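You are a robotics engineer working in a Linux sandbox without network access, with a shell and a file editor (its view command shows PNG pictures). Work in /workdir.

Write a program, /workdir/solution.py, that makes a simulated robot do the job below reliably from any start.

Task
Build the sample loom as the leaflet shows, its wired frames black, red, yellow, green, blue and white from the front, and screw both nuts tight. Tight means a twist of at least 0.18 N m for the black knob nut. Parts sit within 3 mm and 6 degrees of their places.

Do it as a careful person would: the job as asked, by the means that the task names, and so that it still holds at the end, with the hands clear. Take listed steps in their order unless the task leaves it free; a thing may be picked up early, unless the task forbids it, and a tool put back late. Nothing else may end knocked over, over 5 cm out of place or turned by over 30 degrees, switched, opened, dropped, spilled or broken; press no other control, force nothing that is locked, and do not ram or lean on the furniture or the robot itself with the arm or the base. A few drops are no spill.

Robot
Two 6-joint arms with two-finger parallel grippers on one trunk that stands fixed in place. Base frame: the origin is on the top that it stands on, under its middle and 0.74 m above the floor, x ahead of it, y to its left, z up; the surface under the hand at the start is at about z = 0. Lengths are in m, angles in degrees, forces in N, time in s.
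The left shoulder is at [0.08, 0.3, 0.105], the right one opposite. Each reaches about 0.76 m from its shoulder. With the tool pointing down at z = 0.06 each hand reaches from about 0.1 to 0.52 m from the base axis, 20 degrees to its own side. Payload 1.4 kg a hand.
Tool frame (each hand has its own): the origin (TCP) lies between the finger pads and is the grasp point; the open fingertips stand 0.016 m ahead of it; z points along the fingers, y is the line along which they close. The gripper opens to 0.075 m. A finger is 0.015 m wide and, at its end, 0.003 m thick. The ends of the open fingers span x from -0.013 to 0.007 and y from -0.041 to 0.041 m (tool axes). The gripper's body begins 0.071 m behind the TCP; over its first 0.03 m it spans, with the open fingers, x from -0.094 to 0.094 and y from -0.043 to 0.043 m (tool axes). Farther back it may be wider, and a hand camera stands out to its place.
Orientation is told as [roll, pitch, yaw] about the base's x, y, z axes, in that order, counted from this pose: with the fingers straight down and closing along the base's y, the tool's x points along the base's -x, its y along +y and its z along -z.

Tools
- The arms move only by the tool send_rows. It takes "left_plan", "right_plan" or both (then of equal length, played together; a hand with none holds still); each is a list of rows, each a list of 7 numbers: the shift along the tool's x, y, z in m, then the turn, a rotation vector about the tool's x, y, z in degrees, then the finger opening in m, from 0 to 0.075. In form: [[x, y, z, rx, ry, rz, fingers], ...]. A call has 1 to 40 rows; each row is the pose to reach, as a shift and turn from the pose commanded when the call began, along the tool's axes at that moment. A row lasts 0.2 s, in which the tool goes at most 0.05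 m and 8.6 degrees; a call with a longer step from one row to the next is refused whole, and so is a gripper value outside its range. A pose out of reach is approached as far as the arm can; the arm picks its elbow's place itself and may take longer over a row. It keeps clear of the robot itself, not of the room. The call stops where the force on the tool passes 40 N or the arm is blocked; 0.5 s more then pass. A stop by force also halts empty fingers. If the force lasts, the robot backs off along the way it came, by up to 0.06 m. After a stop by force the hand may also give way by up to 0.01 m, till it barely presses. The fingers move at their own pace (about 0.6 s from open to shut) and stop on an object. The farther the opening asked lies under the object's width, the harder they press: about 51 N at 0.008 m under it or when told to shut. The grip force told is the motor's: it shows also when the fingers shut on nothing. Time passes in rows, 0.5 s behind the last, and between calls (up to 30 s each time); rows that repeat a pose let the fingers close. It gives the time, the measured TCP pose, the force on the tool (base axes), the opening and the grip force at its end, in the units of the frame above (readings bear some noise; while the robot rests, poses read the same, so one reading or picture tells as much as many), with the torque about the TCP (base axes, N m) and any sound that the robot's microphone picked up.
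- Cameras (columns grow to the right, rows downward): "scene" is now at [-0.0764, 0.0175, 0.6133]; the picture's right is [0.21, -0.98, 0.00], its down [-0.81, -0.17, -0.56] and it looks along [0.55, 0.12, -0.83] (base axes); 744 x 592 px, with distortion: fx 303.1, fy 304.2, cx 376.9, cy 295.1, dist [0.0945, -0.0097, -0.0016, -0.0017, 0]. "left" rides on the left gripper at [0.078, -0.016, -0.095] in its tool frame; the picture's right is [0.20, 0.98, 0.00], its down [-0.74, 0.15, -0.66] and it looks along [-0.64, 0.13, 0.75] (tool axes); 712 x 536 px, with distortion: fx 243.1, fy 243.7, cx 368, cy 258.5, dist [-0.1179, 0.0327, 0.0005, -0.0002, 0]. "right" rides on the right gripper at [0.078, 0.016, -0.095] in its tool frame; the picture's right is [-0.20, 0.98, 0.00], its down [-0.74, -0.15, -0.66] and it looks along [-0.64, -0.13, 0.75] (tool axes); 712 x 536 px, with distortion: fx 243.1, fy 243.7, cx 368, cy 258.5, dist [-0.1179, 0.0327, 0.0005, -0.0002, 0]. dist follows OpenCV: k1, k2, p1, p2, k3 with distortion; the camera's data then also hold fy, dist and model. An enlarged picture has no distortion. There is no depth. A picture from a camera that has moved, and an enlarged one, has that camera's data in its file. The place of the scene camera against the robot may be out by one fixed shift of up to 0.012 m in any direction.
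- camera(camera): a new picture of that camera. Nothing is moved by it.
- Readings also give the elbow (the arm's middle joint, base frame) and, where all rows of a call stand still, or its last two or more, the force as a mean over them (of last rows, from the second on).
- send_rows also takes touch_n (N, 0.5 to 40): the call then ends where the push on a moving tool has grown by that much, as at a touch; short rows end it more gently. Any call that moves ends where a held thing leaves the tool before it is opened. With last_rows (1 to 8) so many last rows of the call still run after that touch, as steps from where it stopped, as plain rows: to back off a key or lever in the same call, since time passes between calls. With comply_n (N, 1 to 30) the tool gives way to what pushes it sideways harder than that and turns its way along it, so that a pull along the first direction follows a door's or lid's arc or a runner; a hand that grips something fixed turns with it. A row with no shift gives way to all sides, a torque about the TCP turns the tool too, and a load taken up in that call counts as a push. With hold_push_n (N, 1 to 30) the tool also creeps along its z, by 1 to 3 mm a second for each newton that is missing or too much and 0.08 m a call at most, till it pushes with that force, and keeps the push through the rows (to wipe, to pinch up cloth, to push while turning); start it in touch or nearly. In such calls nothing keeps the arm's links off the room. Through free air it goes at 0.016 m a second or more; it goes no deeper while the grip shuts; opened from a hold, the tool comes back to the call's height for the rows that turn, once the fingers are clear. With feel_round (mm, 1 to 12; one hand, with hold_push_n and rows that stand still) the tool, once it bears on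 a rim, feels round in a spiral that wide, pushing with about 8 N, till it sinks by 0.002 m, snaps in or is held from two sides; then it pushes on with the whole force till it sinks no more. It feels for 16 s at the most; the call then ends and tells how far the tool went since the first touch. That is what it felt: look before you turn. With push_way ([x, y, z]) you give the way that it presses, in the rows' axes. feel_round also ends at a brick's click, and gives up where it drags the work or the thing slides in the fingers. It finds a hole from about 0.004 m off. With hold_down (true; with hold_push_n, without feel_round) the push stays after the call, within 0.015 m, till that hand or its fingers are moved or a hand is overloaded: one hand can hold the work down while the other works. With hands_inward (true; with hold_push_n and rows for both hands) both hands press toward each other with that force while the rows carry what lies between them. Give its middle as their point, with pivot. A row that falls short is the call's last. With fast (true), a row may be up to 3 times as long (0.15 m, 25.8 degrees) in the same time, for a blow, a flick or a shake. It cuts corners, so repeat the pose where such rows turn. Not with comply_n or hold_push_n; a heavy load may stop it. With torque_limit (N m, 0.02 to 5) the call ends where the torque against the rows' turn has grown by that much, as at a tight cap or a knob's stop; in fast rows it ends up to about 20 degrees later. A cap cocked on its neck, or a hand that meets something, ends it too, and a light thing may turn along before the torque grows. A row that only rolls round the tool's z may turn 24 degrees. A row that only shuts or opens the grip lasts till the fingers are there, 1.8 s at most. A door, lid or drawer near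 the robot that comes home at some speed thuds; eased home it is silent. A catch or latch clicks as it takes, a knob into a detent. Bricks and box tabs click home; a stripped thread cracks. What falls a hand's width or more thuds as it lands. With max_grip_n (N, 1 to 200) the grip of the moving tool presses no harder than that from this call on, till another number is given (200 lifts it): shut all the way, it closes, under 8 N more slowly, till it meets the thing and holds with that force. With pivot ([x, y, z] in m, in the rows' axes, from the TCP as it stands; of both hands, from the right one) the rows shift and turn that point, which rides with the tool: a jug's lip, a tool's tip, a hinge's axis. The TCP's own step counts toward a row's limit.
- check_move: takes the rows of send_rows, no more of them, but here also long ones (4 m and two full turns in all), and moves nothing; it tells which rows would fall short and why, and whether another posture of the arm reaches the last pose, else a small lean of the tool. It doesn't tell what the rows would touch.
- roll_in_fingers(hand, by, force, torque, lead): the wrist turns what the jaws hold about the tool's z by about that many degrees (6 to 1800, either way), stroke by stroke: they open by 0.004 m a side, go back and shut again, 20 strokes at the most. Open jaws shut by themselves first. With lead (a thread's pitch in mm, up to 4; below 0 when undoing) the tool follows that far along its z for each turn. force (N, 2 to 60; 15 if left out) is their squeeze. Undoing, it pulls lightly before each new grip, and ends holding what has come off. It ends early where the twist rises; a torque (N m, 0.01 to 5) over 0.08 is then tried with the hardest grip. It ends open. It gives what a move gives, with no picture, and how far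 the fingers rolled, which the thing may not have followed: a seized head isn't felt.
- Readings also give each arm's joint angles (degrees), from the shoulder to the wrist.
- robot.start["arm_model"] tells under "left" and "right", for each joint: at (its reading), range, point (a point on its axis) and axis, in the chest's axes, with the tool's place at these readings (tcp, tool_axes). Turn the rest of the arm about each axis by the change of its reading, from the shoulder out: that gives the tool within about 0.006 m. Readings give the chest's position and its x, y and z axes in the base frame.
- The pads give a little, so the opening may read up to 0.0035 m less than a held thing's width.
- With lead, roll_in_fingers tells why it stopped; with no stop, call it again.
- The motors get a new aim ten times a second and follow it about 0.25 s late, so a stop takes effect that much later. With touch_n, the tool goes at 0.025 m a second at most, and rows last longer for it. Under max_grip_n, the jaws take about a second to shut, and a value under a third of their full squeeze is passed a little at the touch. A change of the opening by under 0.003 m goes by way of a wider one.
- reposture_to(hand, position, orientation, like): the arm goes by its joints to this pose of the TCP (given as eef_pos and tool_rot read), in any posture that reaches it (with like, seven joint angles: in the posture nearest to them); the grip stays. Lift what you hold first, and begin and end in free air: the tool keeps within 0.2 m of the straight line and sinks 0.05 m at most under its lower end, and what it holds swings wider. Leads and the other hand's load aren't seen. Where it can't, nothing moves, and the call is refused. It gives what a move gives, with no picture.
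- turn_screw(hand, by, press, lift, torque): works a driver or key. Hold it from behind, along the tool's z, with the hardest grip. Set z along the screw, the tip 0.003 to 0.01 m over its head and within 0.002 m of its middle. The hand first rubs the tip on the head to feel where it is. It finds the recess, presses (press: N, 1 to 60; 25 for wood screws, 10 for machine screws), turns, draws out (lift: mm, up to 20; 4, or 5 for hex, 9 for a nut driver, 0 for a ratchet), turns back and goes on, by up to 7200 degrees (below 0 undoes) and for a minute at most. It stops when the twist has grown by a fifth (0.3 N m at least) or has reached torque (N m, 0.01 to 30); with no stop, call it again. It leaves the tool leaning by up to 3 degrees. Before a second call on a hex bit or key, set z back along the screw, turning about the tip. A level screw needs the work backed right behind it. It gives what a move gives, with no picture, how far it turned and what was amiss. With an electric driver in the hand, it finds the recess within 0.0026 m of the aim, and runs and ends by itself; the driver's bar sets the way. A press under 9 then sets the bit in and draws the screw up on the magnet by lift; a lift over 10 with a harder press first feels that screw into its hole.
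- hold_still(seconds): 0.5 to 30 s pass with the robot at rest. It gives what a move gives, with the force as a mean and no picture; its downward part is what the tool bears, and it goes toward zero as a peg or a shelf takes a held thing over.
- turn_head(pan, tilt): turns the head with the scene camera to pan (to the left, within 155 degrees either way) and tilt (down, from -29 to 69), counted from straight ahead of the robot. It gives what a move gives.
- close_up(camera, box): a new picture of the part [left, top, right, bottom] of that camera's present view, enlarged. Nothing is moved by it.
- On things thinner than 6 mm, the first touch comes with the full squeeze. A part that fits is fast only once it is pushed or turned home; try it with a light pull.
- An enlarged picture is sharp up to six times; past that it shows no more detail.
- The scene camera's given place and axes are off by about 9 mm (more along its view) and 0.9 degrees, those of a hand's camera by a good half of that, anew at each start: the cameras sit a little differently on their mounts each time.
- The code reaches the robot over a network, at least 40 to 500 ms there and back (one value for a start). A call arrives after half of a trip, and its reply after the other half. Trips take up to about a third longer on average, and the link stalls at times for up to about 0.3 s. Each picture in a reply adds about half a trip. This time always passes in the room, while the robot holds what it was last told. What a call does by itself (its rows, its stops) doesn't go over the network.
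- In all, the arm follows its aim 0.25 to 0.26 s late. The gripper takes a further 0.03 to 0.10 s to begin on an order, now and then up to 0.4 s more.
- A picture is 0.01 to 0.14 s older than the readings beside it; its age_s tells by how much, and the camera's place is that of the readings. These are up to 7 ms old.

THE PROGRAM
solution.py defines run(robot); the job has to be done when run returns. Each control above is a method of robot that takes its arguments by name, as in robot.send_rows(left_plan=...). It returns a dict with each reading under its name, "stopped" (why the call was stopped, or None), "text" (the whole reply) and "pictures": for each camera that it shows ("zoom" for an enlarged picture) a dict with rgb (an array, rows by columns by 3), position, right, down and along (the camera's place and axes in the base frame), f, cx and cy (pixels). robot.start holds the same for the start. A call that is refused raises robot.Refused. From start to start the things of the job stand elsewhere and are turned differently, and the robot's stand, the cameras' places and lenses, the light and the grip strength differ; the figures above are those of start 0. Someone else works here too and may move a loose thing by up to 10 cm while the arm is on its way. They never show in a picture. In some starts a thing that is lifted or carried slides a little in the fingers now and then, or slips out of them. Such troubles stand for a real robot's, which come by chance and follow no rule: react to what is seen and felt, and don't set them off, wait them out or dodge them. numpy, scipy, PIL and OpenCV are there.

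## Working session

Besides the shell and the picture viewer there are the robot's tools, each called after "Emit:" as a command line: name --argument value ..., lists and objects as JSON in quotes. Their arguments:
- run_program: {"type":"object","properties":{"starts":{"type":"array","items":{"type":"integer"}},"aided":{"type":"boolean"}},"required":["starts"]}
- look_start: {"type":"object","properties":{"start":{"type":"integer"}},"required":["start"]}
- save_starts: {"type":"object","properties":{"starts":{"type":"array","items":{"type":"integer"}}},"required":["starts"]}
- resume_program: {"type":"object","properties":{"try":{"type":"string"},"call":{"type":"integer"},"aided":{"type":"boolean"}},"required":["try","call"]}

Start 0 reads:
t: 0.0
left_eef_pos: [0.3922, 0.295, 0.1214]
left_tool_rot: [-0.5, 1.4, 0.0]
left_wrist_force: [0.0, -0.5, 0.3]
left_ft_torque: [-0.01, -0.02, 0.01]
left_grip_width: 0.0749
left_gripper_force: 0.0
left_joint angles: [0.5, 24.7, 0.0, 75.4, 81.2, 89.5, 0.6]
left_elbow: [0.1898, 0.2989, 0.345]
right_eef_pos: [0.3968, -0.295, 0.1239]
right_tool_rot: [0.4, 0.9, 0.0]
right_wrist_force: [-0.1, -0.2, -0.7]
right_ft_torque: [-0.05, 0.01, -0.01]
right_grip_width: 0.0749
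right_gripper_force: 0.1
right_joint angles: [0.5, 25.4, 0.0, 73.8, 81.7, 89.5, 0.6]
right_elbow: [0.193, -0.299, 0.3431]
chest position: [0.0001, -0.0001, 0.105]
chest axes: [[1.0, 0.0, 0.0], [0.0, 1.0, 0.0], [0.0, 0.0, 1.0]]
head pan, tilt: [11.8, 55.7]
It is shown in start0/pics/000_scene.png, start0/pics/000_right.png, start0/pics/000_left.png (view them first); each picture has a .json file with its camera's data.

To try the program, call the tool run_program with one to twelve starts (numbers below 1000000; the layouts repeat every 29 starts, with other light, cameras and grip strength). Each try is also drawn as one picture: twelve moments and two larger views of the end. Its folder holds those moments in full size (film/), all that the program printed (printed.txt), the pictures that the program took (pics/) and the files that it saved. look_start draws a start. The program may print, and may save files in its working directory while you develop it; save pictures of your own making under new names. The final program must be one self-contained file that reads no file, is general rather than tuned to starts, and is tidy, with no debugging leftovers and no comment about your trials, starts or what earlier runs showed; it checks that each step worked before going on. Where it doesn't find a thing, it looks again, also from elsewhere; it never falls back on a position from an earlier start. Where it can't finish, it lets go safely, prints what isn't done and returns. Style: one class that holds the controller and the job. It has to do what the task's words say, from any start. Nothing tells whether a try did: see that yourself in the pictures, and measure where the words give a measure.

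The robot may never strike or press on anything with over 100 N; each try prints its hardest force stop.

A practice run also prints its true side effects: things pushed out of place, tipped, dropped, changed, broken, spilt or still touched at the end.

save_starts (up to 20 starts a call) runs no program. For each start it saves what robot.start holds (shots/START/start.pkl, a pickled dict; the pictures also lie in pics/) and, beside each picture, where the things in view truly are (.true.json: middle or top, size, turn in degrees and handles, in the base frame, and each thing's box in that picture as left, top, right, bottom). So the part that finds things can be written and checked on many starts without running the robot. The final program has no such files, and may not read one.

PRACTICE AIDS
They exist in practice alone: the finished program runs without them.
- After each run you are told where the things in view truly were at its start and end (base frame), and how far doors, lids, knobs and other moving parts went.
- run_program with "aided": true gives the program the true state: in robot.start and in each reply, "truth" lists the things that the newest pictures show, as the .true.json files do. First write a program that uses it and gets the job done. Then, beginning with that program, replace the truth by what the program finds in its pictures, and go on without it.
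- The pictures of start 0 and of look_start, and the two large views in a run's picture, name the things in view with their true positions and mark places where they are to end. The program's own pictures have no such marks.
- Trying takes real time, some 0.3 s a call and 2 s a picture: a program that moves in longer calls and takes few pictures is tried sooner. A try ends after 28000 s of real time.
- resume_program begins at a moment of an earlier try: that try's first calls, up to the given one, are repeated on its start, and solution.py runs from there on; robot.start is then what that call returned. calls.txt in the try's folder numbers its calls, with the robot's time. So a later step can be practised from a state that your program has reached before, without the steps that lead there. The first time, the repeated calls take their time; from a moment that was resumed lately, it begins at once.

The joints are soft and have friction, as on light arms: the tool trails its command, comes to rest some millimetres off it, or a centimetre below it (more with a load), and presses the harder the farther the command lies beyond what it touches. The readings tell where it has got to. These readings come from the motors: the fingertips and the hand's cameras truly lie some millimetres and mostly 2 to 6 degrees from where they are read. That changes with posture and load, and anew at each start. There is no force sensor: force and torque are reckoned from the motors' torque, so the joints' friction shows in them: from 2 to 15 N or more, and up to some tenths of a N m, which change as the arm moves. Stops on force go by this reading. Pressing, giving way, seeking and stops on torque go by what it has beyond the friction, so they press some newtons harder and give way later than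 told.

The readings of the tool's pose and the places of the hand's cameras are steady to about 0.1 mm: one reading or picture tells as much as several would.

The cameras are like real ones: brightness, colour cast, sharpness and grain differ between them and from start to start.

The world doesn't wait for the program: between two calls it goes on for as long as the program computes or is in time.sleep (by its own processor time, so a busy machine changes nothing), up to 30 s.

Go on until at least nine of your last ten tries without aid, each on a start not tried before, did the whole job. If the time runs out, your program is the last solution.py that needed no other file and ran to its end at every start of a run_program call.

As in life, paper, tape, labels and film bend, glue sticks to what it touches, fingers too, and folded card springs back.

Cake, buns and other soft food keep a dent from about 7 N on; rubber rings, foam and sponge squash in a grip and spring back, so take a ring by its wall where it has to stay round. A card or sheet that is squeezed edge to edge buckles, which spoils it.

```bash
cd /workdir; ls -laR . | head -50; nproc; free -g; python3 -c "import numpy, scipy, cv2, PIL; print(numpy.__version__, scipy.__version__, cv2.__version__, PIL.__version__)"
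```

```text
.:
total 16
drwxr-xr-x  4 agent agent 4096 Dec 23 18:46 .
drwxr-xr-x 22 root  root  4096 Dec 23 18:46 ..
drwxr-xr-x  2 agent agent 4096 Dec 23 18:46 pics
drwxr-xr-x  3 agent agent 4096 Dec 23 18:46 start0

./pics:
total 8
drwxr-xr-x 2 agent agent 4096 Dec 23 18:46 .
drwxr-xr-x 4 agent agent 4096 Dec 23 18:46 ..

./start0:
total 12
drwxr-xr-x 3 agent agent 4096 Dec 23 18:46 .
drwxr-xr-x 4 agent agent 4096 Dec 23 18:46 ..
drwxr-xr-x 2 agent agent 4096 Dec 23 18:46 pics

./start0/pics:
total 1504
drwxr-xr-x 2 agent agent   4096 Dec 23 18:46 .
drwxr-xr-x 3 agent agent   4096 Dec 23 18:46 ..
-rw-r--r-- 1 agent agent    278 Jan  1  1970 000_left.json
-rw-r--r-- 1 agent agent 517529 Jan  1  1970 000_left.png
-rw-r--r-- 1 agent agent    278 Jan  1  1970 000_right.json
-rw-r--r-- 1 agent agent 445712 Jan  1  1970 000_right.png
-rw-r--r-- 1 agent agent    279 Jan  1  1970 000_scene.json
-rw-r--r-- 1 agent agent 551616 Jan  1  1970 000_scene.png
2
               total        used        free      shared  buff/cache   available
Mem:               3           0           3           0           0           3
Swap:              0           0           0
2.3.5 1.16.1 4.12.0 12.3.0
```

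View /workdir/start0/pics/000_scene.png

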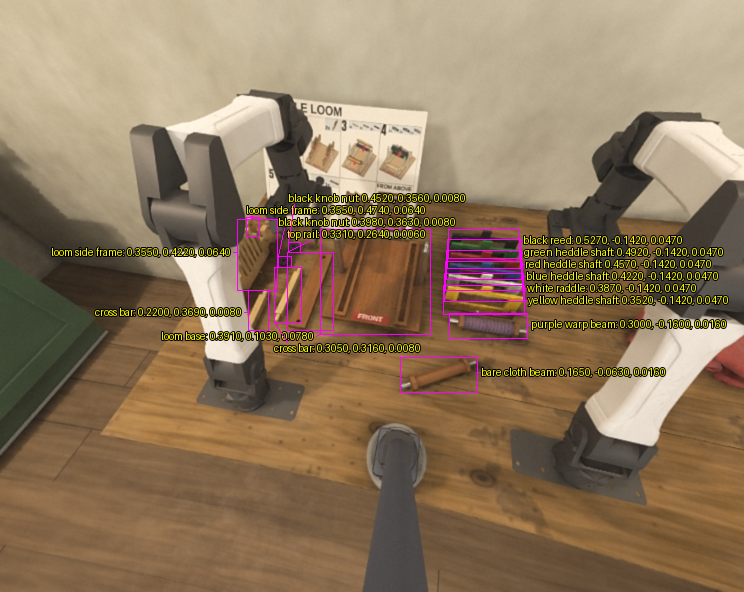

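View /workdir/start0/pics/000_right.png

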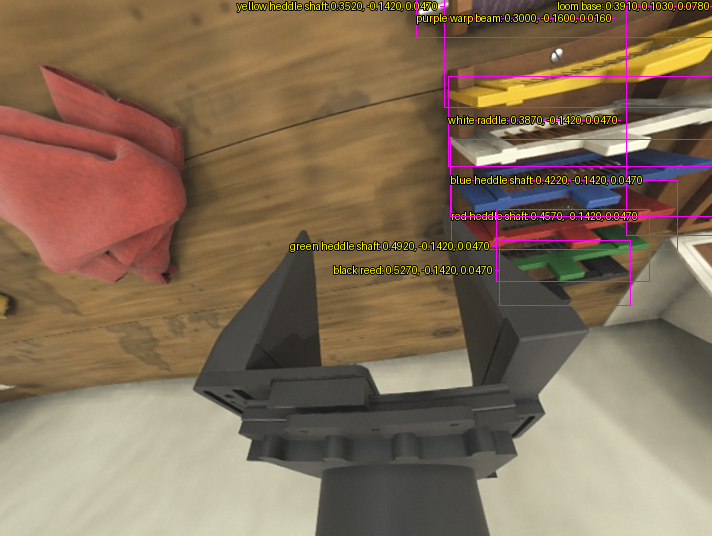

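View /workdir/start0/pics/000_left.png

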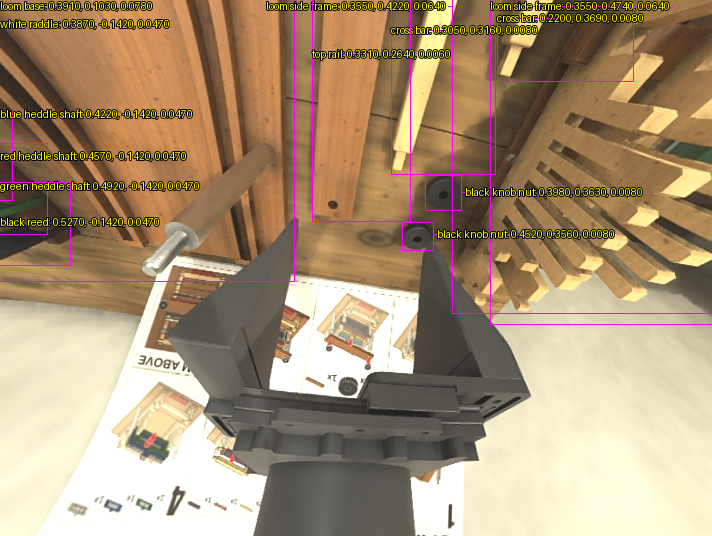

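Emit:
save_starts --starts '[0,1,2,3,4,5,6,7,8,9,10,11,12,13,14,15,16,17,18,19]'

```text
shots/0: start.pkl, pics/000_scene.true.json, pics/000_right.true.json, pics/000_left.true.json
shots/1: start.pkl, pics/000_scene.true.json, pics/000_right.true.json, pics/000_left.true.json
shots/2: start.pkl, pics/000_scene.true.json, pics/000_right.true.json, pics/000_left.true.json
shots/3: start.pkl, pics/000_scene.true.json, pics/000_right.true.json, pics/000_left.true.json
shots/4: start.pkl, pics/000_scene.true.json, pics/000_right.true.json, pics/000_left.true.json
shots/5: start.pkl, pics/000_scene.true.json, pics/000_right.true.json, pics/000_left.true.json
shots/6: start.pkl, pics/000_scene.true.json, pics/000_right.true.json, pics/000_left.true.json
shots/7: start.pkl, pics/000_scene.true.json, pics/000_right.true.json, pics/000_left.true.json
shots/8: start.pkl, pics/000_scene.true.json, pics/000_right.true.json, pics/000_left.true.json
shots/9: start.pkl, pics/000_scene.true.json, pics/000_right.true.json, pics/000_left.true.json
shots/10: start.pkl, pics/000_scene.true.json, pics/000_right.true.json, pics/000_left.true.json
shots/11: start.pkl, pics/000_scene.true.json, pics/000_right.true.json, pics/000_left.true.json
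shots/12: start.pkl, pics/000_scene.true.json, pics/000_right.true.json, pics/000_left.true.json
shots/13: start.pkl, pics/000_scene.true.json, pics/000_right.true.json, pics/000_left.true.json
shots/14: start.pkl, pics/000_scene.true.json, pics/000_right.true.json, pics/000_left.true.json
shots/15: start.pkl, pics/000_scene.true.json, pics/000_right.true.json, pics/000_left.true.json
shots/16: start.pkl, pics/000_scene.true.json, pics/000_right.true.json, pics/000_left.true.json
shots/17: start.pkl, pics/000_scene.true.json, pics/000_right.true.json, pics/000_left.true.json
shots/18: start.pkl, pics/000_scene.true.json, pics/000_right.true.json, pics/000_left.true.json
shots/19: start.pkl, pics/000_scene.true.json, pics/000_right.true.json, pics/000_left.true.json
```

```bash
cd /workdir; cat start0/pics/*.json; ls -R shots | head -40
```

```text
{"position": [0.3182, 0.2787, 0.2178], "right": [-0.2033, 0.9791, -0.0047], "down": [0.7532, 0.1594, 0.6381], "along": [0.6255, 0.1262, -0.7699], "f": 243.1, "cx": 368.0, "cy": 258.5, "fy": 243.7, "dist": [-0.1179, 0.0327, 0.0005, -0.0002, 0], "model": "radial", "age_s": 0.055}{"position": [0.3203, -0.281, 0.2201], "right": [0.2033, 0.9791, 0.0034], "down": [0.7482, -0.1576, 0.6445], "along": [0.6315, -0.1284, -0.7646], "f": 243.1, "cx": 368.0, "cy": 258.5, "fy": 243.7, "dist": [-0.1179, 0.0327, 0.0005, -0.0002, 0], "model": "radial", "age_s": 0.027}{"position": [-0.0764, 0.0175, 0.6133], "right": [0.2052, -0.9787, 0.0], "down": [-0.8083, -0.1695, -0.5639], "along": [0.5519, 0.1157, -0.8259], "f": 303.1, "cx": 376.9, "cy": 295.1, "fy": 304.2, "dist": [0.0945, -0.0097, -0.0016, -0.0017, 0], "model": "radial", "age_s": 0.056}shots:
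0
1
10
11
12
13
14
15
16
17
18
19
2
3
4
5
6
7
8
9

shots/0:
pics
start.pkl

shots/0/pics:
000_left.json
000_left.png
000_left.true.json
000_right.json
000_right.png
000_right.true.json
000_scene.json
000_scene.png
000_scene.true.json

shots/1:
pics
start.pkl
```

```bash
cd /workdir; cat shots/0/pics/000_scene.true.json; echo; python3 -c "
import pickle
d=pickle.load(open('shots/0/start.pkl','rb'))
for k,v in d.items():
    if k=='pictures':
        for c,p in v.items(): print(c,{a:(b.shape if hasattr(b,'shape') and b.ndim>1 else b) for a,b in p.items()})
    else: print(k,repr(v))
"
```

```text
{"time_s": 0.0, "things": [{"name": "loom base", "centre": [0.391, 0.103, 0.078], "size": [0.23, 0.274, 0.155], "yaw": -90.0, "tilt": 0, "foot_top_z": [0.0, 0.155], "box": [320, 229, 430, 334]}, {"name": "loom side frame", "centre": [0.355, 0.474, 0.064], "size": [0.012, 0.248, 0.115], "yaw": -90.0, "tilt": 0, "foot_top_z": [0.006, 0.121], "box": [246, 217, 259, 236]}, {"name": "loom side frame", "centre": [0.355, 0.422, 0.064], "size": [0.012, 0.248, 0.115], "yaw": -90.0, "tilt": 0, "foot_top_z": [0.006, 0.121], "box": [237, 219, 277, 290]}, {"name": "red heddle shaft", "centre": [0.457, -0.142, 0.047], "size": [0.162, 0.01, 0.082], "yaw": -90.0, "tilt": 0, "foot_top_z": [0.006, 0.088], "box": [446, 250, 521, 279]}, {"name": "yellow heddle shaft", "centre": [0.352, -0.142, 0.047], "size": [0.162, 0.01, 0.082], "yaw": -90.0, "tilt": 0, "foot_top_z": [0.006, 0.088], "box": [443, 285, 524, 314]}, {"name": "green heddle shaft", "centre": [0.492, -0.142, 0.047], "size": [0.162, 0.01, 0.082], "yaw": -90.0, "tilt": 0, "foot_top_z": [0.006, 0.088], "box": [447, 239, 520, 268]}, {"name": "blue heddle shaft", "centre": [0.422, -0.142, 0.047], "size": [0.162, 0.01, 0.082], "yaw": -90.0, "tilt":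 0, "foot_top_z": [0.006, 0.088], "box": [445, 261, 522, 290]}, {"name": "black reed", "centre": [0.527, -0.142, 0.047], "size": [0.162, 0.01, 0.082], "yaw": -90.0, "tilt": 0, "foot_top_z": [0.006, 0.088], "box": [448, 229, 519, 258]}, {"name": "white raddle", "centre": [0.387, -0.142, 0.047], "size": [0.162, 0.01, 0.082], "yaw": -90.0, "tilt": 0, "foot_top_z": [0.006, 0.088], "box": [444, 273, 523, 301]}, {"name": "purple warp beam", "centre": [0.3, -0.16, 0.016], "size": [0.166, 0.032, 0.032], "yaw": -89.0, "tilt": 0, "foot_top_z": [0.0, 0.032], "box": [449, 313, 527, 338]}, {"name": "bare cloth beam", "centre": [0.165, -0.063, 0.016], "size": [0.166, 0.032, 0.032], "yaw": 120.0, "tilt": 0, "foot_top_z": [0.0, 0.032], "box": [400, 357, 477, 392]}, {"name": "cross bar", "centre": [0.305, 0.316, 0.008], "size": [0.162, 0.016, 0.016], "yaw": 0.0, "tilt": 0, "foot_top_z": [0.0, 0.016], "box": [274, 267, 301, 322]}, {"name": "cross bar", "centre": [0.22, 0.369, 0.008], "size": [0.162, 0.016, 0.016], "yaw": -178.0, "tilt": 0, "foot_top_z": [0.0, 0.016], "box": [248, 290, 268, 330]}, {"name": "top rail", "centre": [0.331, 0.264, 0.006], "size": [0.23, 0.04, 0.012], "yaw": 0.0, "tilt": 0, "foot_top_z": [0.0, 0.012], "box": [287, 252, 333, 330]}, {"name": "black knob nut", "centre": [0.398, 0.363, 0.008], "size": [0.03, 0.03, 0.016], "yaw": -113.0, "tilt": 0, "foot_top_z": [0.0, 0.016], "box": [278, 256, 291, 267]}, {"name": "black knob nut", "centre": [0.452, 0.356, 0.008], "size": [0.03, 0.03, 0.016], "yaw": -70.0, "tilt": 0, "foot_top_z": [0.0, 0.016], "box": [288, 242, 300, 252]}]}
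stopped None
text 't: 0.0\nleft_eef_pos: [0.3922, 0.295, 0.1214]\nleft_tool_rot: [-0.5, 1.4, 0.0]\nleft_wrist_force: [0.0, -0.5, 0.3]\nleft_ft_torque: [-0.01, -0.02, 0.01]\nleft_grip_width: 0.0749\nleft_gripper_force: 0.0\nleft_joint angles: [0.5, 24.7, 0.0, 75.4, 81.2, 89.5, 0.6]\nleft_elbow: [0.1898, 0.2989, 0.345]\nright_eef_pos: [0.3968, -0.295, 0.1239]\nright_tool_rot: [0.4, 0.9, 0.0]\nright_wrist_force: [-0.1, -0.2, -0.7]\nright_ft_torque: [-0.05, 0.01, -0.01]\nright_grip_width: 0.0749\nright_gripper_force: 0.1\nright_joint angles: [0.5, 25.4, 0.0, 73.8, 81.7, 89.5, 0.6]\nright_elbow: [0.193, -0.299, 0.3431]\nchest position: [0.0001, -0.0001, 0.105]\nchest axes: [[1.0, 0.0, 0.0], [0.0, 1.0, 0.0], [0.0, 0.0, 1.0]]\nhead pan, tilt: [11.8, 55.7]'
t 0.0
left_eef_pos [0.3922, 0.295, 0.1214]
left_tool_rot [-0.5, 1.4, 0.0]
left_wrist_force [0.0, -0.5, 0.3]
left_ft_torque [-0.01, -0.02, 0.01]
left_grip_width 0.0749
left_gripper_force 0.0
left_joint angles [0.5, 24.7, 0.0, 75.4, 81.2, 89.5, 0.6]
left_elbow [0.1898, 0.2989, 0.345]
right_eef_pos [0.3968, -0.295, 0.1239]
right_tool_rot [0.4, 0.9, 0.0]
right_wrist_force [-0.1, -0.2, -0.7]
right_ft_torque [-0.05, 0.01, -0.01]
right_grip_width 0.0749
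right_gripper_force 0.1
right_joint angles [0.5, 25.4, 0.0, 73.8, 81.7, 89.5, 0.6]
right_elbow [0.193, -0.299, 0.3431]
chest position [0.0001, -0.0001, 0.105]
chest axes [[1.0, 0.0, 0.0], [0.0, 1.0, 0.0], [0.0, 0.0, 1.0]]
head pan, tilt [11.8, 55.7]
scene {'position': array([-0.0764,  0.0175,  0.6133]), 'right': array([ 0.2052, -0.9787,  0.    ]), 'down': array([-0.8083, -0.1695, -0.5639]), 'along': array([ 0.5519,  0.1157, -0.8259]), 'f': 303.1, 'cx': 376.9, 'cy': 295.1, 'fy': 304.2, 'dist': array([ 0.0945, -0.0097, -0.0016, -0.0017,  0.    ]), 'model': 'radial', 'age_s': 0.056, 'rgb': (592, 744, 3)}
right {'position': array([ 0.3203, -0.281 ,  0.2201]), 'right': array([0.2033, 0.9791, 0.0034]), 'down': array([ 0.7482, -0.1576,  0.6445]), 'along': array([ 0.6315, -0.1284, -0.7646]), 'f': 243.1, 'cx': 368.0, 'cy': 258.5, 'fy': 243.7, 'dist': array([-0.1179,  0.0327,  0.0005, -0.0002,  0.    ]), 'model': 'radial', 'age_s': 0.027, 'rgb': (536, 712, 3)}
left {'position': array([0.3182, 0.2787, 0.2178]), 'right': array([-0.2033,  0.9791, -0.0047]), 'down': array([0.7532, 0.1594, 0.6381]), 'along': array([ 0.6255,  0.1262, -0.7699]), 'f': 243.1, 'cx': 368.0, 'cy': 258.5, 'fy': 243.7, 'dist': array([-0.1179,  0.0327,  0.0005, -0.0002,  0.    ]), 'model': 'radial', 'age_s': 0.055, 'rgb': (536, 712, 3)}
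arm_model {'left': {'at': [0.54, 24.73, 0.0, 75.45, 81.23, 89.52, 0.55], 'range': [[-148.0, 173.0], [-88.0, 118.0], [0.0, 0.0], [2.0, 175.0], [-88.0, 88.0], [2.0, 178.0], [-118.0, 118.0]], 'point': [[0.06, 0.3, -0.0409], [0.08, 0.2998, 0.0], [0.08, 0.2998, 0.0], [0.1904, 0.2988, 0.2398], [0.4422, 0.2964, 0.2556], [0.4798, 0.2961, 0.1807], [0.4395, 0.2962, 0.1463]], 'axis': [[0.0, 0.0, -1.0], [0.0094, 1.0, 0.0], [0.0, 0.0, 0.0], [0.0094, 1.0, 0.0], [0.0094, 1.0, 0.0], [0.9997, -0.0093, -0.0245], [0.0245, 0.0081, 0.9997]], 'slides': [False, False, False, False, False, False, False], 'tcp': [0.3923, 0.2951, 0.0165], 'tool_axes': [[-0.9997, -0.0003, 0.0245], [-0.0005, 1.0, -0.0081], [-0.0245, -0.0081, -0.9997]]}, 'right': {'at': [0.54, 25.42, 0.0, 73.77, 81.72, 89.55, 0.55], 'range': [[-148.0, 173.0], [-88.0, 118.0], [0.0, 0.0], [2.0, 175.0], [-88.0, 88.0], [2.0, 178.0], [-118.0, 118.0]], 'point': [[0.06, -0.3, -0.0409], [0.08, -0.2998, 0.0], [0.08, -0.2998, 0.0], [0.1933, -0.2987, 0.2385], [0.4447, -0.2963, 0.2586], [0.4831, -0.296, 0.184], [0.443, -0.2961, 0.1493]], 'axis': [[0.0, 0.0, 1.0], [-0.0094, 1.0, 0.0], [0.0, 0.0, 0.0], [-0.0094, 1.0, 0.0], [-0.0094, 1.0, 0.0], [-0.9998, -0.0094, 0.016], [-0.016, 0.0077, -0.9998]], 'slides': [False, False, False, False, False, False, False], 'tcp': [0.3969, -0.2951, 0.019], 'tool_axes': [[-0.9999, 0.0002, 0.016], [0.0003, 1.0, 0.0077], [-0.016, 0.0077, -0.9998]]}}
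```

Emit:
save_starts --starts '[20,21,22,23,24,25,26,27,28]'

```text
shots/20: start.pkl, pics/000_scene.true.json, pics/000_right.true.json, pics/000_left.true.json
shots/21: start.pkl, pics/000_scene.true.json, pics/000_right.true.json, pics/000_left.true.json
shots/22: start.pkl, pics/000_scene.true.json, pics/000_right.true.json, pics/000_left.true.json
shots/23: start.pkl, pics/000_scene.true.json, pics/000_right.true.json, pics/000_left.true.json
shots/24: start.pkl, pics/000_scene.true.json, pics/000_right.true.json, pics/000_left.true.json
shots/25: start.pkl, pics/000_scene.true.json, pics/000_right.true.json, pics/000_left.true.json
shots/26: start.pkl, pics/000_scene.true.json, pics/000_right.true.json, pics/000_left.true.json
shots/27: start.pkl, pics/000_scene.true.json, pics/000_right.true.json, pics/000_left.true.json
shots/28: start.pkl, pics/000_scene.true.json, pics/000_right.true.json, pics/000_left.true.json
```

```bash
cd /workdir; mkdir -p dev; cat > dev/summ.py <<'E'
import json,glob,pickle
for s in range(29):
    th={}
    for c in ['scene','left','right']:
        for t in json.load(open(f'shots/{s}/pics/000_{c}.true.json'))['things']:
            th[(t['name'],tuple(t['centre']))]=t
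    d=pickle.load(open(f'shots/{s}/start.pkl','rb'))
    print('---',s,d['head pan, tilt'],d['pictures']['scene']['position'],d['pictures']['scene']['f'],d['pictures']['left']['f'],d['left_eef_pos'],d['right_eef_pos'])
    print('; '.join(f"{k[0].replace(' heddle shaft','').replace('loom ','').replace('black knob ','')} {t['centre'][0]:.3f} {t['centre'][1]:.3f} {t['yaw']:.0f}" for k,t in sorted(th.items())))
E
python3 dev/summ.py
python3 -c "
from PIL import Image
for k in range(0,29,6):
    W=Image.new('RGB',(744*3,592*2))
    for i in range(6):
        if k+i<29: W.paste(Image.open(f'shots/{k+i}/pics/000_scene.png'),((i%3)*744,(i//3)*592))
    W.save(f'dev/m{k}.png')
"
```

```text
--- 0 [11.8, 55.7] [-0.0764  0.0175  0.6133] 303.1 243.1 [0.3922, 0.295, 0.1214] [0.3968, -0.295, 0.1239]
bare cloth beam 0.165 -0.063 120; nut 0.398 0.363 -113; nut 0.452 0.356 -70; black reed 0.527 -0.142 -90; blue 0.422 -0.142 -90; cross bar 0.220 0.369 -178; cross bar 0.305 0.316 0; green 0.492 -0.142 -90; base 0.391 0.103 -90; side frame 0.355 0.422 -90; side frame 0.355 0.474 -90; purple warp beam 0.300 -0.160 -89; red 0.457 -0.142 -90; top rail 0.331 0.264 0; white raddle 0.387 -0.142 -90; yellow 0.352 -0.142 -90
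--- 1 [28.4, 56.4] [-0.0857  0.0402  0.6123] 330.3 243.1 [0.3956, 0.2986, 0.1297] [0.3966, -0.2958, 0.1242]
bare cloth beam 0.224 -0.018 86; nut 0.326 0.389 -89; nut 0.475 0.469 -84; black reed 0.527 0.008 -90; blue 0.422 0.008 -90; cross bar 0.213 0.507 -2; cross bar 0.305 0.466 0; green 0.492 0.008 -90; base 0.376 0.225 -91; side frame 0.360 0.547 -92; side frame 0.367 0.652 -88; purple warp beam 0.282 -0.043 -88; red 0.457 0.008 -90; top rail 0.178 0.408 -173; white raddle 0.387 0.008 -90; yellow 0.352 0.008 -90
--- 2 [19.4, 57.1] [-0.0815  0.0277  0.6111] 362.4 243.1 [0.3956, 0.296, 0.1218] [0.3972, -0.296, 0.1247]
bare cloth beam 0.168 0.067 -90; nut 0.413 0.412 -97; nut 0.487 0.322 -94; black reed 0.528 -0.092 -90; blue 0.423 -0.092 -90; cross bar 0.247 0.419 2; cross bar 0.298 0.366 1; green 0.493 -0.092 -90; base 0.389 0.135 -93; side frame 0.335 0.551 -88; side frame 0.355 0.472 -90; purple warp beam 0.153 -0.154 3; red 0.458 -0.092 -90; top rail 0.319 0.307 2; white raddle 0.388 -0.092 -90; yellow 0.353 -0.092 -90
--- 3 [-7.0, 50.5] [-0.0685 -0.0112  0.6212] 322.9 243.1 [0.3966, 0.2957, 0.1178] [0.3982, -0.2958, 0.1249]
bare cloth beam 0.150 -0.349 80; nut 0.399 0.202 -108; nut 0.462 0.132 -78; black reed 0.527 -0.292 -90; blue 0.422 -0.292 -90; cross bar 0.159 -0.104 -52; cross bar 0.263 0.182 10; green 0.492 -0.292 -90; base 0.380 -0.057 -94; side frame 0.355 0.272 -90; side frame 0.355 0.324 -90; purple warp beam 0.296 -0.394 97; red 0.457 -0.292 -90; top rail 0.305 0.114 3; white raddle 0.387 -0.292 -90; yellow 0.352 -0.292 -90
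--- 4 [24.0, 61.6] [-0.0901  0.0311  0.6049] 268.5 243.1 [0.3979, 0.2957, 0.1123] [0.3983, -0.2957, 0.1288]
bare cloth beam 0.125 -0.095 -72; nut 0.446 0.299 -98; nut 0.450 0.392 88; black reed 0.527 -0.092 -90; blue 0.422 -0.092 -90; cross bar 0.214 0.372 1; cross bar 0.270 0.423 -4; green 0.492 -0.092 -90; base 0.376 0.148 -89; side frame 0.355 0.472 -90; side frame 0.355 0.524 -90; purple warp beam 0.283 -0.097 76; red 0.457 -0.092 -90; top rail 0.290 0.316 -2; white raddle 0.387 -0.092 -90; yellow 0.352 -0.092 -90
--- 5 [26.0, 58.8] [-0.0873  0.0355  0.6088] 351.6 243.1 [0.3984, 0.2957, 0.1135] [0.3974, -0.2955, 0.1244]
bare cloth beam 0.164 0.092 101; nut 0.405 0.469 13; nut 0.471 0.522 -89; black reed 0.527 0.008 -90; blue 0.422 0.008 -90; cross bar 0.149 0.453 -175; cross bar 0.223 0.513 -12; green 0.492 0.008 -90; base 0.365 0.225 -89; side frame 0.355 0.572 -90; side frame 0.355 0.624 -90; purple warp beam 0.276 -0.146 -19; red 0.457 0.008 -90; top rail 0.339 0.391 5; white raddle 0.387 0.008 -90; yellow 0.352 0.008 -90
--- 6 [21.6, 53.4] [-0.0777  0.0326  0.6167] 295.4 243.1 [0.3967, 0.2953, 0.1268] [0.3972, -0.295, 0.1258]
bare cloth beam 0.075 0.024 -90; nut 0.426 0.356 -70; nut 0.484 0.373 -122; black reed 0.527 -0.142 -90; blue 0.422 -0.142 -90; cross bar 0.143 0.068 -102; cross bar 0.304 0.352 4; green 0.492 -0.142 -90; base 0.370 0.097 -90; side frame 0.355 0.422 -90; side frame 0.355 0.474 -90; purple warp beam 0.277 -0.123 -79; red 0.457 -0.142 -90; top rail 0.353 0.263 3; white raddle 0.387 -0.142 -90; yellow 0.352 -0.142 -90
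--- 7 [15.4, 51.8] [-0.0726  0.0242  0.6193] 322.2 243.1 [0.3964, 0.2959, 0.1155] [0.3983, -0.2955, 0.1271]
bare cloth beam 0.220 -0.178 -168; nut 0.414 0.285 -93; nut 0.510 0.290 68; black reed 0.527 -0.192 -90; blue 0.422 -0.192 -90; cross bar 0.279 0.280 2; cross bar 0.291 0.328 -3; green 0.492 -0.192 -90; base 0.385 0.030 -93; side frame 0.355 0.372 -90; side frame 0.355 0.424 -90; purple warp beam 0.164 0.067 97; red 0.457 -0.192 -90; top rail 0.231 0.203 7; white raddle 0.387 -0.192 -90; yellow 0.352 -0.192 -90
--- 8 [15.2, 49.6] [-0.0699  0.0245  0.6227] 290.9 243.1 [0.3973, 0.2959, 0.1266] [0.3975, -0.2951, 0.124]
bare cloth beam 0.178 -0.171 -86; nut 0.442 0.402 -94; nut 0.493 0.375 -96; black reed 0.528 -0.092 -90; blue 0.423 -0.092 -90; cross bar 0.267 0.366 -2; cross bar 0.267 0.413 -3; green 0.493 -0.092 -90; base 0.345 0.128 -91; side frame 0.334 0.447 -90; side frame 0.355 0.524 -90; purple warp beam 0.300 -0.124 -88; red 0.458 -0.092 -90; top rail 0.342 0.310 1; white raddle 0.388 -0.092 -90; yellow 0.353 -0.092 -90
--- 9 [10.5, 60.5] [-0.083   0.0143  0.6064] 324.8 243.1 [0.397, 0.295, 0.1273] [0.397, -0.2955, 0.1238]
bare cloth beam 0.276 -0.221 81; nut 0.461 0.204 -79; nut 0.464 0.275 135; black reed 0.527 -0.192 -90; blue 0.422 -0.192 -90; cross bar 0.229 0.310 -4; cross bar 0.422 0.332 2; green 0.492 -0.192 -90; base 0.365 0.040 -90; side frame 0.355 0.372 -90; side frame 0.355 0.424 -90; purple warp beam 0.139 -0.057 105; red 0.457 -0.192 -90; top rail 0.299 0.220 4; white raddle 0.387 -0.192 -90; yellow 0.352 -0.192 -90
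--- 10 [17.2, 60.8] [-0.0857  0.023   0.6059] 328.7 243.1 [0.3981, 0.2957, 0.1263] [0.3972, -0.2955, 0.1162]
bare cloth beam 0.135 -0.053 -59; nut 0.436 0.346 -86; nut 0.461 0.277 5; black reed 0.527 -0.142 -90; blue 0.422 -0.142 -90; cross bar 0.270 0.366 9; cross bar 0.306 0.310 1; green 0.492 -0.142 -90; base 0.389 0.105 -91; side frame 0.335 0.499 -89; side frame 0.355 0.422 -90; purple warp beam 0.156 -0.192 3; red 0.457 -0.142 -90; top rail 0.311 0.262 -1; white raddle 0.387 -0.142 -90; yellow 0.352 -0.142 -90
--- 11 [2.5, 54.8] [-0.0735  0.0037  0.6146] 260.1 243.1 [0.3981, 0.2976, 0.1158] [0.3958, -0.296, 0.1291]
bare cloth beam 0.136 0.008 -62; nut 0.432 0.245 -69; nut 0.491 0.189 -107; black reed 0.528 -0.242 -90; blue 0.423 -0.242 -90; cross bar 0.268 0.282 -4; cross bar 0.302 0.223 5; green 0.493 -0.242 -90; base 0.380 0.001 -92; side frame 0.341 0.397 -90; side frame 0.355 0.322 -90; purple warp beam 0.235 -0.265 -90; red 0.458 -0.242 -90; top rail 0.337 0.162 1; white raddle 0.388 -0.242 -90; yellow 0.353 -0.242 -90
--- 12 [19.0, 58.5] [-0.0832  0.0265  0.6092] 320.6 243.1 [0.3942, 0.2985, 0.12] [0.3987, -0.2957, 0.1242]
bare cloth beam 0.133 -0.036 58; nut 0.444 0.414 -89; nut 0.507 0.399 -107; black reed 0.527 -0.092 -90; blue 0.422 -0.092 -90; cross bar 0.300 0.421 -4; cross bar 0.322 0.374 -5; green 0.492 -0.092 -90; base 0.381 0.138 -89; side frame 0.348 0.472 -90; side frame 0.377 0.550 -89; purple warp beam 0.265 -0.135 -78; red 0.457 -0.092 -90; top rail 0.365 0.310 6; white raddle 0.387 -0.092 -90; yellow 0.352 -0.092 -90
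--- 13 [22.0, 62.3] [-0.09    0.0283  0.6039] 260.8 243.1 [0.3951, 0.2963, 0.1203] [0.397, -0.2953, 0.1238]
bare cloth beam 0.132 -0.102 134; nut 0.409 0.406 5; nut 0.433 0.358 -91; black reed 0.527 -0.092 -90; blue 0.422 -0.092 -90; cross bar 0.226 0.412 -177; cross bar 0.266 0.371 -1; green 0.492 -0.092 -90; base 0.342 0.146 -91; side frame 0.334 0.551 -87; side frame 0.355 0.472 -90; purple warp beam 0.660 -0.047 -81; red 0.457 -0.092 -90; top rail 0.340 0.307 0; white raddle 0.387 -0.092 -90; yellow 0.352 -0.092 -90
--- 14 [27.6, 53.7] [-0.0819  0.0408  0.6163] 364.5 243.1 [0.3971, 0.2953, 0.1278] [0.3963, -0.2953, 0.1244]
bare cloth beam 0.139 0.070 -169; nut 0.380 0.522 -4; nut 0.445 0.509 -64; black reed 0.527 0.008 -90; blue 0.422 0.008 -90; cross bar 0.106 0.468 12; cross bar 0.310 0.479 1; green 0.492 0.008 -90; base 0.349 0.250 -88; side frame 0.330 0.652 -93; side frame 0.355 0.572 -90; purple warp beam 0.290 -0.059 75; red 0.457 0.008 -90; top rail 0.341 0.415 -2; white raddle 0.387 0.008 -90; yellow 0.352 0.008 -90
--- 15 [12.9, 56.0] [-0.0773  0.0189  0.6127] 371.2 243.1 [0.3978, 0.2953, 0.1129] [0.3978, -0.2952, 0.1243]
bare cloth beam 0.190 -0.211 -87; nut 0.419 0.324 -90; nut 0.483 0.298 -97; black reed 0.527 -0.142 -90; blue 0.422 -0.142 -90; cross bar 0.281 0.368 7; cross bar 0.307 0.316 4; green 0.492 -0.142 -90; base 0.336 0.084 -88; side frame 0.355 0.422 -90; side frame 0.365 0.497 -90; purple warp beam 0.269 -0.150 -82; red 0.457 -0.142 -90; top rail 0.326 0.255 6; white raddle 0.387 -0.142 -90; yellow 0.352 -0.142 -90
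--- 16 [5.9, 51.1] [-0.069   0.0094  0.6203] 324.2 243.1 [0.3873, 0.221, 0.1321] [0.3979, -0.2953, 0.1244]
bare cloth beam 0.201 -0.215 101; nut 0.440 0.297 -99; nut 0.494 0.279 -69; black reed 0.527 -0.192 -90; blue 0.422 -0.192 -90; cross bar 0.256 0.280 -7; cross bar 0.415 0.453 -7; green 0.492 -0.192 -90; base 0.374 0.053 -91; side frame 0.263 0.331 -94; side frame 0.355 0.372 -90; purple warp beam 0.118 -0.050 82; red 0.457 -0.192 -90; top rail 0.353 0.213 2; white raddle 0.387 -0.192 -90; yellow 0.352 -0.192 -90
--- 17 [18.0, 61.3] [-0.0867  0.0238  0.6053] 329.0 243.1 [0.3976, 0.3, 0.1208] [0.3973, -0.2957, 0.1241]
bare cloth beam 0.098 -0.045 -87; nut 0.261 0.372 -48; nut 0.486 0.365 -104; black reed 0.527 -0.092 -90; blue 0.422 -0.092 -90; cross bar 0.182 0.296 85; cross bar 0.254 0.432 -2; green 0.492 -0.092 -90; base 0.370 0.145 -91; side frame 0.355 0.472 -90; side frame 0.355 0.524 -90; purple warp beam 0.270 -0.123 -90; red 0.457 -0.092 -90; top rail 0.340 0.307 0; white raddle 0.387 -0.092 -90; yellow 0.352 -0.092 -90
--- 18 [12.3, 49.3] [-0.0683  0.0201  0.6233] 307.7 243.1 [0.3964, 0.2961, 0.1206] [0.397, -0.2953, 0.1245]
bare cloth beam 0.155 -0.021 -91; nut 0.445 0.270 -85; nut 0.503 0.271 -90; black reed 0.527 -0.192 -90; blue 0.422 -0.192 -90; cross bar 0.150 0.211 94; cross bar 0.306 0.284 -2; green 0.492 -0.192 -90; base 0.384 0.048 -87; side frame 0.376 0.453 -90; side frame 0.401 0.322 -92; purple warp beam 0.260 -0.209 -94; red 0.457 -0.192 -90; top rail 0.343 0.210 0; white raddle 0.387 -0.192 -90; yellow 0.352 -0.192 -90
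--- 19 [28.5, 57.4] [-0.0871  0.0395  0.6108] 337.7 243.1 [0.2047, 0.6223, 0.123] [0.3975, -0.2959, 0.1246]
bare cloth beam 0.156 0.007 -39; nut 0.401 0.507 -90; nut 0.468 0.488 -82; black reed 0.527 0.008 -90; blue 0.422 0.008 -90; cross bar 0.158 0.438 -17; cross bar 0.383 0.447 -1; green 0.492 0.008 -90; base 0.375 0.227 -91; side frame 0.355 0.572 -90; side frame 0.355 0.624 -90; purple warp beam 0.298 -0.043 -105; red 0.457 0.008 -90; top rail 0.398 0.392 175; white raddle 0.387 0.008 -90; yellow 0.352 0.008 -90
--- 20 [10.5, 56.2] [-0.0767  0.0154  0.6126] 269.5 243.1 [0.3947, 0.2959, 0.1159] [0.3986, -0.2953, 0.1234]
bare cloth beam 0.099 -0.124 -2; nut 0.304 0.276 123; nut 0.442 0.267 -107; black reed 0.527 -0.192 -90; blue 0.422 -0.192 -90; cross bar 0.125 0.070 60; cross bar 0.326 0.328 3; green 0.492 -0.192 -90; base 0.365 0.044 -91; side frame 0.355 0.372 -90; side frame 0.355 0.424 -90; purple warp beam 0.293 -0.200 -96; red 0.457 -0.192 -90; top rail 0.249 0.201 -2; white raddle 0.387 -0.192 -90; yellow 0.352 -0.192 -90
--- 21 [9.7, 58.0] [-0.0791  0.0137  0.6099] 270.4 243.1 [0.3955, 0.2956, 0.1209] [0.3967, -0.2955, 0.124]
bare cloth beam 0.137 -0.016 60; nut 0.453 0.274 -112; nut 0.461 0.326 -93; black reed 0.527 -0.142 -90; blue 0.422 -0.142 -90; cross bar 0.290 0.312 -9; cross bar 0.298 0.376 -7; green 0.492 -0.142 -90; base 0.374 0.071 -90; side frame 0.355 0.422 -90; side frame 0.363 0.503 -92; purple warp beam 0.248 -0.152 -93; red 0.457 -0.142 -90; top rail 0.284 0.250 3; white raddle 0.387 -0.142 -90; yellow 0.352 -0.142 -90
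--- 22 [11.9, 56.8] [-0.0779  0.0172  0.6117] 341.5 243.1 [0.3874, 0.2214, 0.1219] [0.3967, -0.2954, 0.1243]
bare cloth beam 0.223 -0.208 -77; nut 0.434 0.270 -93; nut 0.511 0.273 -82; black reed 0.527 -0.192 -90; blue 0.422 -0.192 -90; cross bar 0.147 0.134 -90; cross bar 0.285 0.276 10; green 0.492 -0.192 -90; base 0.347 0.039 -90; side frame 0.349 0.450 -91; side frame 0.396 0.328 -90; purple warp beam 0.614 -0.198 102; red 0.457 -0.192 -90; top rail 0.375 0.210 176; white raddle 0.387 -0.192 -90; yellow 0.352 -0.192 -90
--- 23 [3.7, 57.2] [-0.0769  0.0053  0.6111] 268.4 243.1 [0.3972, 0.2952, 0.132] [0.3961, -0.2954, 0.1347]
bare cloth beam 0.144 -0.157 0; nut 0.419 0.228 91; nut 0.496 0.227 79; black reed 0.528 -0.242 -90; blue 0.423 -0.242 -90; cross bar 0.143 0.079 -78; cross bar 0.292 0.237 -169; green 0.493 -0.242 -90; base 0.387 -0.006 -86; side frame 0.347 0.293 -90; side frame 0.355 0.374 -90; purple warp beam 0.273 -0.230 -86; red 0.458 -0.242 -90; top rail 0.343 0.163 5; white raddle 0.388 -0.242 -90; yellow 0.353 -0.242 -90
--- 24 [38.6, 52.5] [-0.0899  0.0559  0.6181] 308.5 243.1 [0.1609, 0.5411, 0.1271] [0.3966, -0.296, 0.1244]
bare cloth beam 0.114 0.133 -138; nut 0.465 0.515 -117; nut 0.498 0.597 -91; black reed 0.527 0.108 -90; blue 0.422 0.108 -90; cross bar 0.151 0.631 -175; cross bar 0.298 0.566 1; green 0.492 0.108 -90; base 0.374 0.335 -86; side frame 0.343 0.752 -90; side frame 0.355 0.672 -90; purple warp beam 0.290 0.083 -82; red 0.457 0.108 -90; top rail 0.301 0.515 3; white raddle 0.387 0.108 -90; yellow 0.352 0.108 -90
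--- 25 [16.9, 62.1] [-0.0875  0.022   0.6043] 295.4 243.1 [0.3945, 0.2957, 0.1214] [0.3977, -0.2955, 0.1242]
bare cloth beam 0.181 -0.189 68; nut 0.408 0.290 -114; nut 0.499 0.273 157; black reed 0.527 -0.192 -90; blue 0.422 -0.192 -90; cross bar 0.144 0.023 70; cross bar 0.247 0.278 5; green 0.492 -0.192 -90; base 0.361 0.053 -91; side frame 0.355 0.372 -90; side frame 0.369 0.456 -91; purple warp beam 0.276 -0.177 -97; red 0.457 -0.192 -90; top rail 0.340 0.207 0; white raddle 0.387 -0.192 -90; yellow 0.352 -0.192 -90
--- 26 [11.5, 57.3] [-0.0787  0.0165  0.6108] 283.7 243.1 [0.3964, 0.2955, 0.1331] [0.3978, -0.2952, 0.1241]
bare cloth beam 0.106 -0.107 -7; nut 0.428 0.303 -71; nut 0.495 0.282 -104; black reed 0.527 -0.192 -90; blue 0.422 -0.192 -90; cross bar 0.200 0.270 175; cross bar 0.303 0.329 -2; green 0.492 -0.192 -90; base 0.380 0.046 -88; side frame 0.355 0.372 -90; side frame 0.355 0.424 -90; purple warp beam 0.273 -0.196 -85; red 0.457 -0.192 -90; top rail 0.356 0.214 180; white raddle 0.387 -0.192 -90; yellow 0.352 -0.192 -90
--- 27 [3.0, 57.0] [-0.0766  0.0043  0.6114] 321.6 243.1 [0.3974, 0.2956, 0.1271] [0.3972, -0.2958, 0.1245]
bare cloth beam 0.246 -0.328 -91; nut 0.483 0.206 -70; nut 0.511 0.279 -22; black reed 0.527 -0.192 -90; blue 0.422 -0.192 -90; cross bar 0.305 0.266 0; cross bar 0.395 0.329 2; green 0.492 -0.192 -90; base 0.387 0.051 -92; side frame 0.355 0.372 -90; side frame 0.355 0.424 -90; purple warp beam 0.118 -0.075 -85; red 0.457 -0.192 -90; top rail 0.321 0.218 0; white raddle 0.387 -0.192 -90; yellow 0.352 -0.192 -90
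--- 28 [18.4, 54.5] [-0.0774  0.0276  0.6151] 356.7 243.1 [0.3963, 0.2979, 0.1192] [0.3967, -0.2957, 0.1237]
bare cloth beam 0.126 -0.062 -105; nut 0.471 0.323 -107; nut 0.471 0.384 -98; black reed 0.527 -0.092 -90; blue 0.422 -0.092 -90; cross bar 0.266 0.391 177; cross bar 0.400 0.432 179; green 0.492 -0.092 -90; base 0.351 0.151 -89; side frame 0.355 0.472 -90; side frame 0.355 0.524 -90; purple warp beam 0.242 -0.171 98; red 0.457 -0.092 -90; top rail 0.313 0.305 1; white raddle 0.387 -0.092 -90; yellow 0.352 -0.092 -90
```

View /workdir/dev/m0.png

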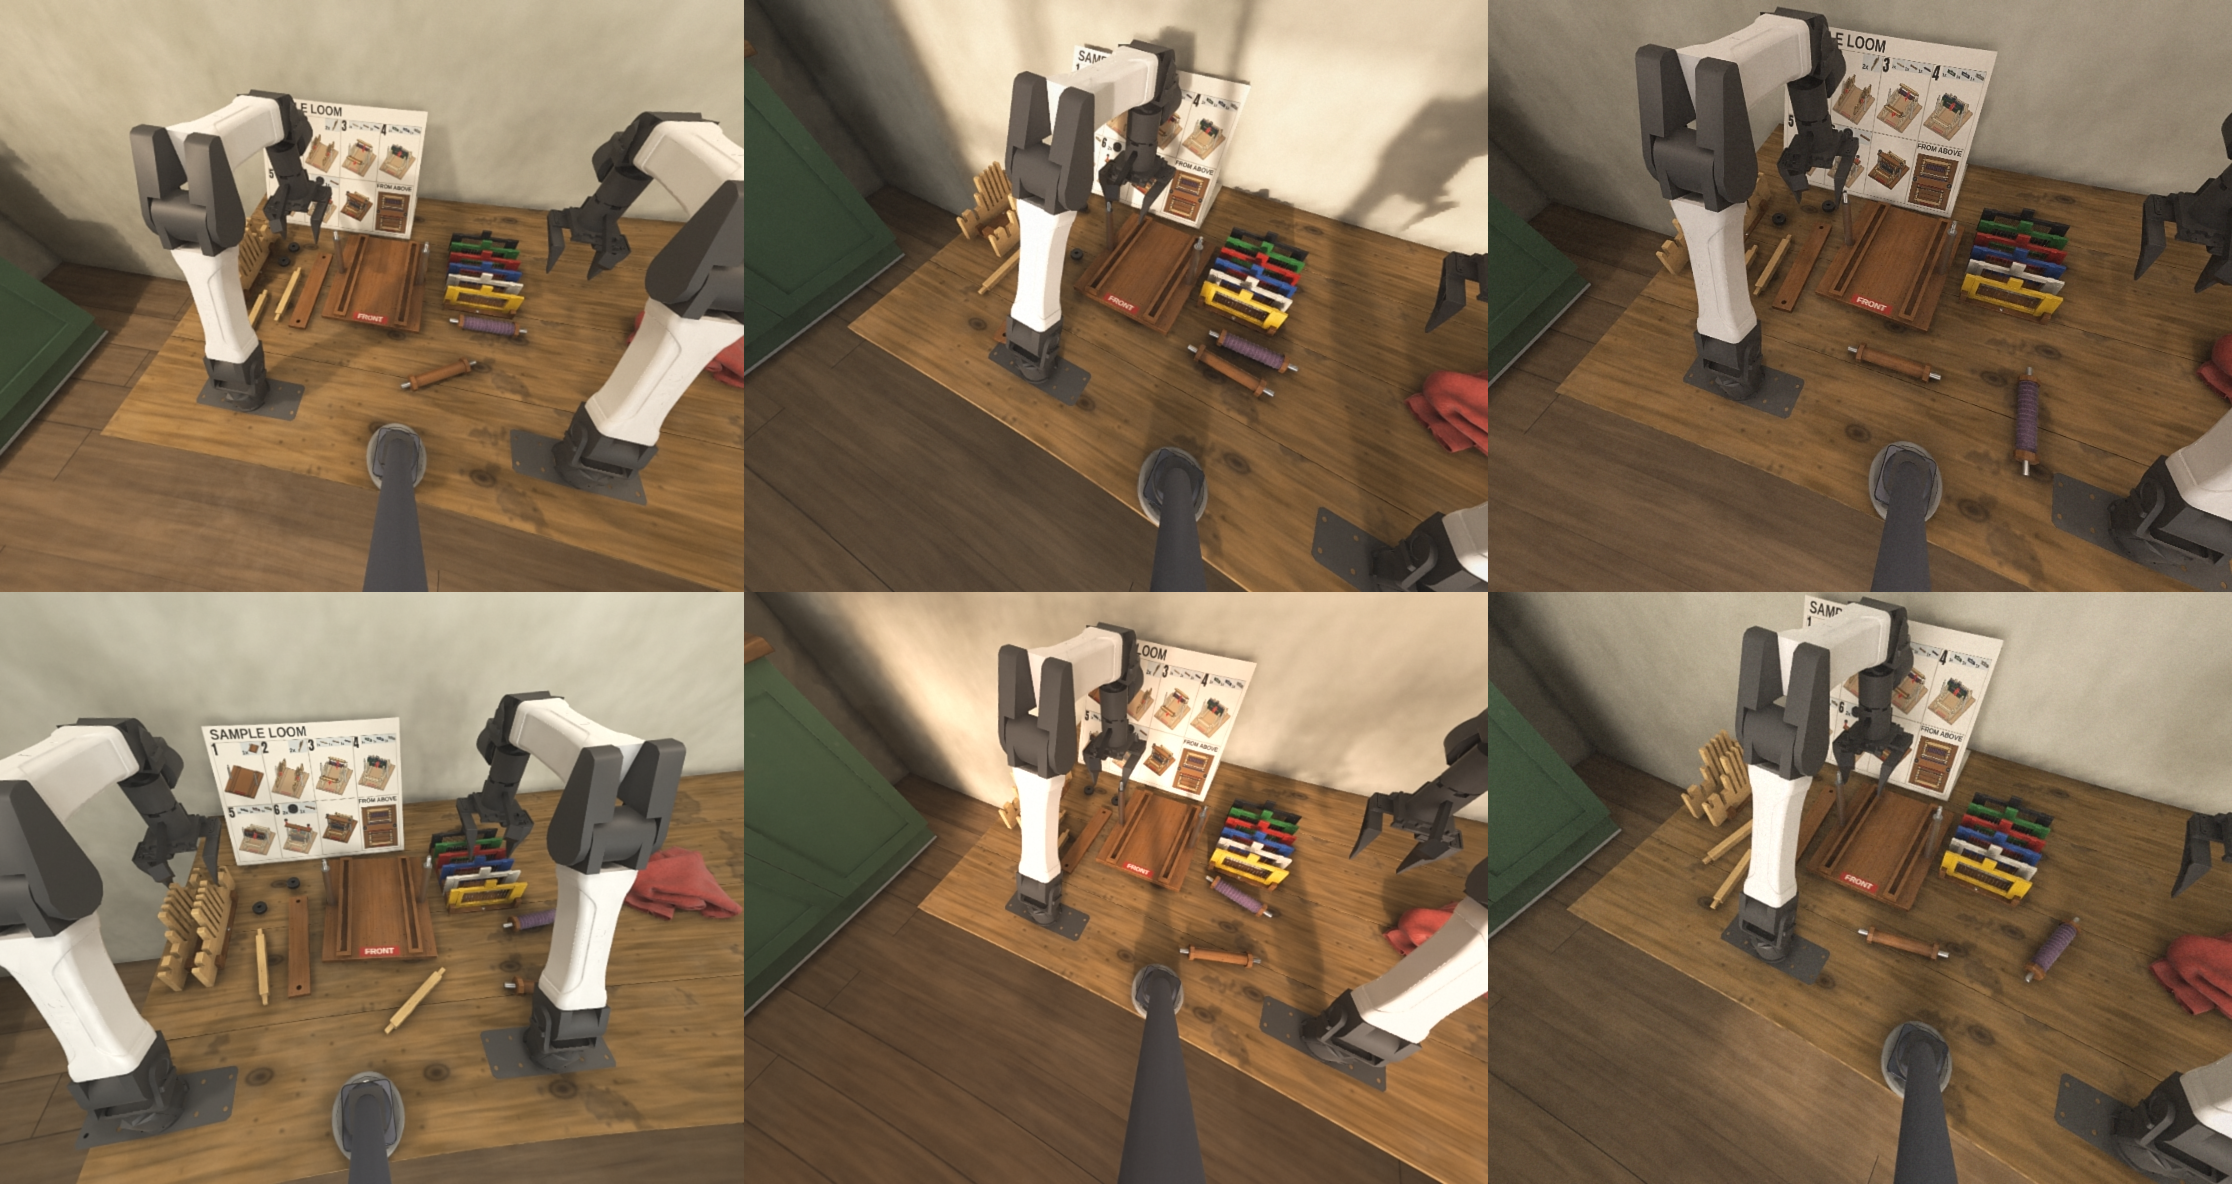

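```bash
cd /workdir; cat > solution.py <<'E'
def run(robot):
    for box in ([195,115,410,280],[200,140,305,215],[300,135,405,210],[212,205,312,275],[305,198,408,268],[310,250,450,375],[145,255,260,405],[430,225,540,325],[235,275,325,420],[375,365,455,450]):
        r=robot.close_up(camera="scene",box=box)
        p=r['pictures']['zoom']
        print(box,{k:(v.shape if k=='rgb' else v) for k,v in p.items()})
    print(r['text'])
    print([a for a in dir(robot) if not a.startswith('__')])
E
```

```text
(no output)
```

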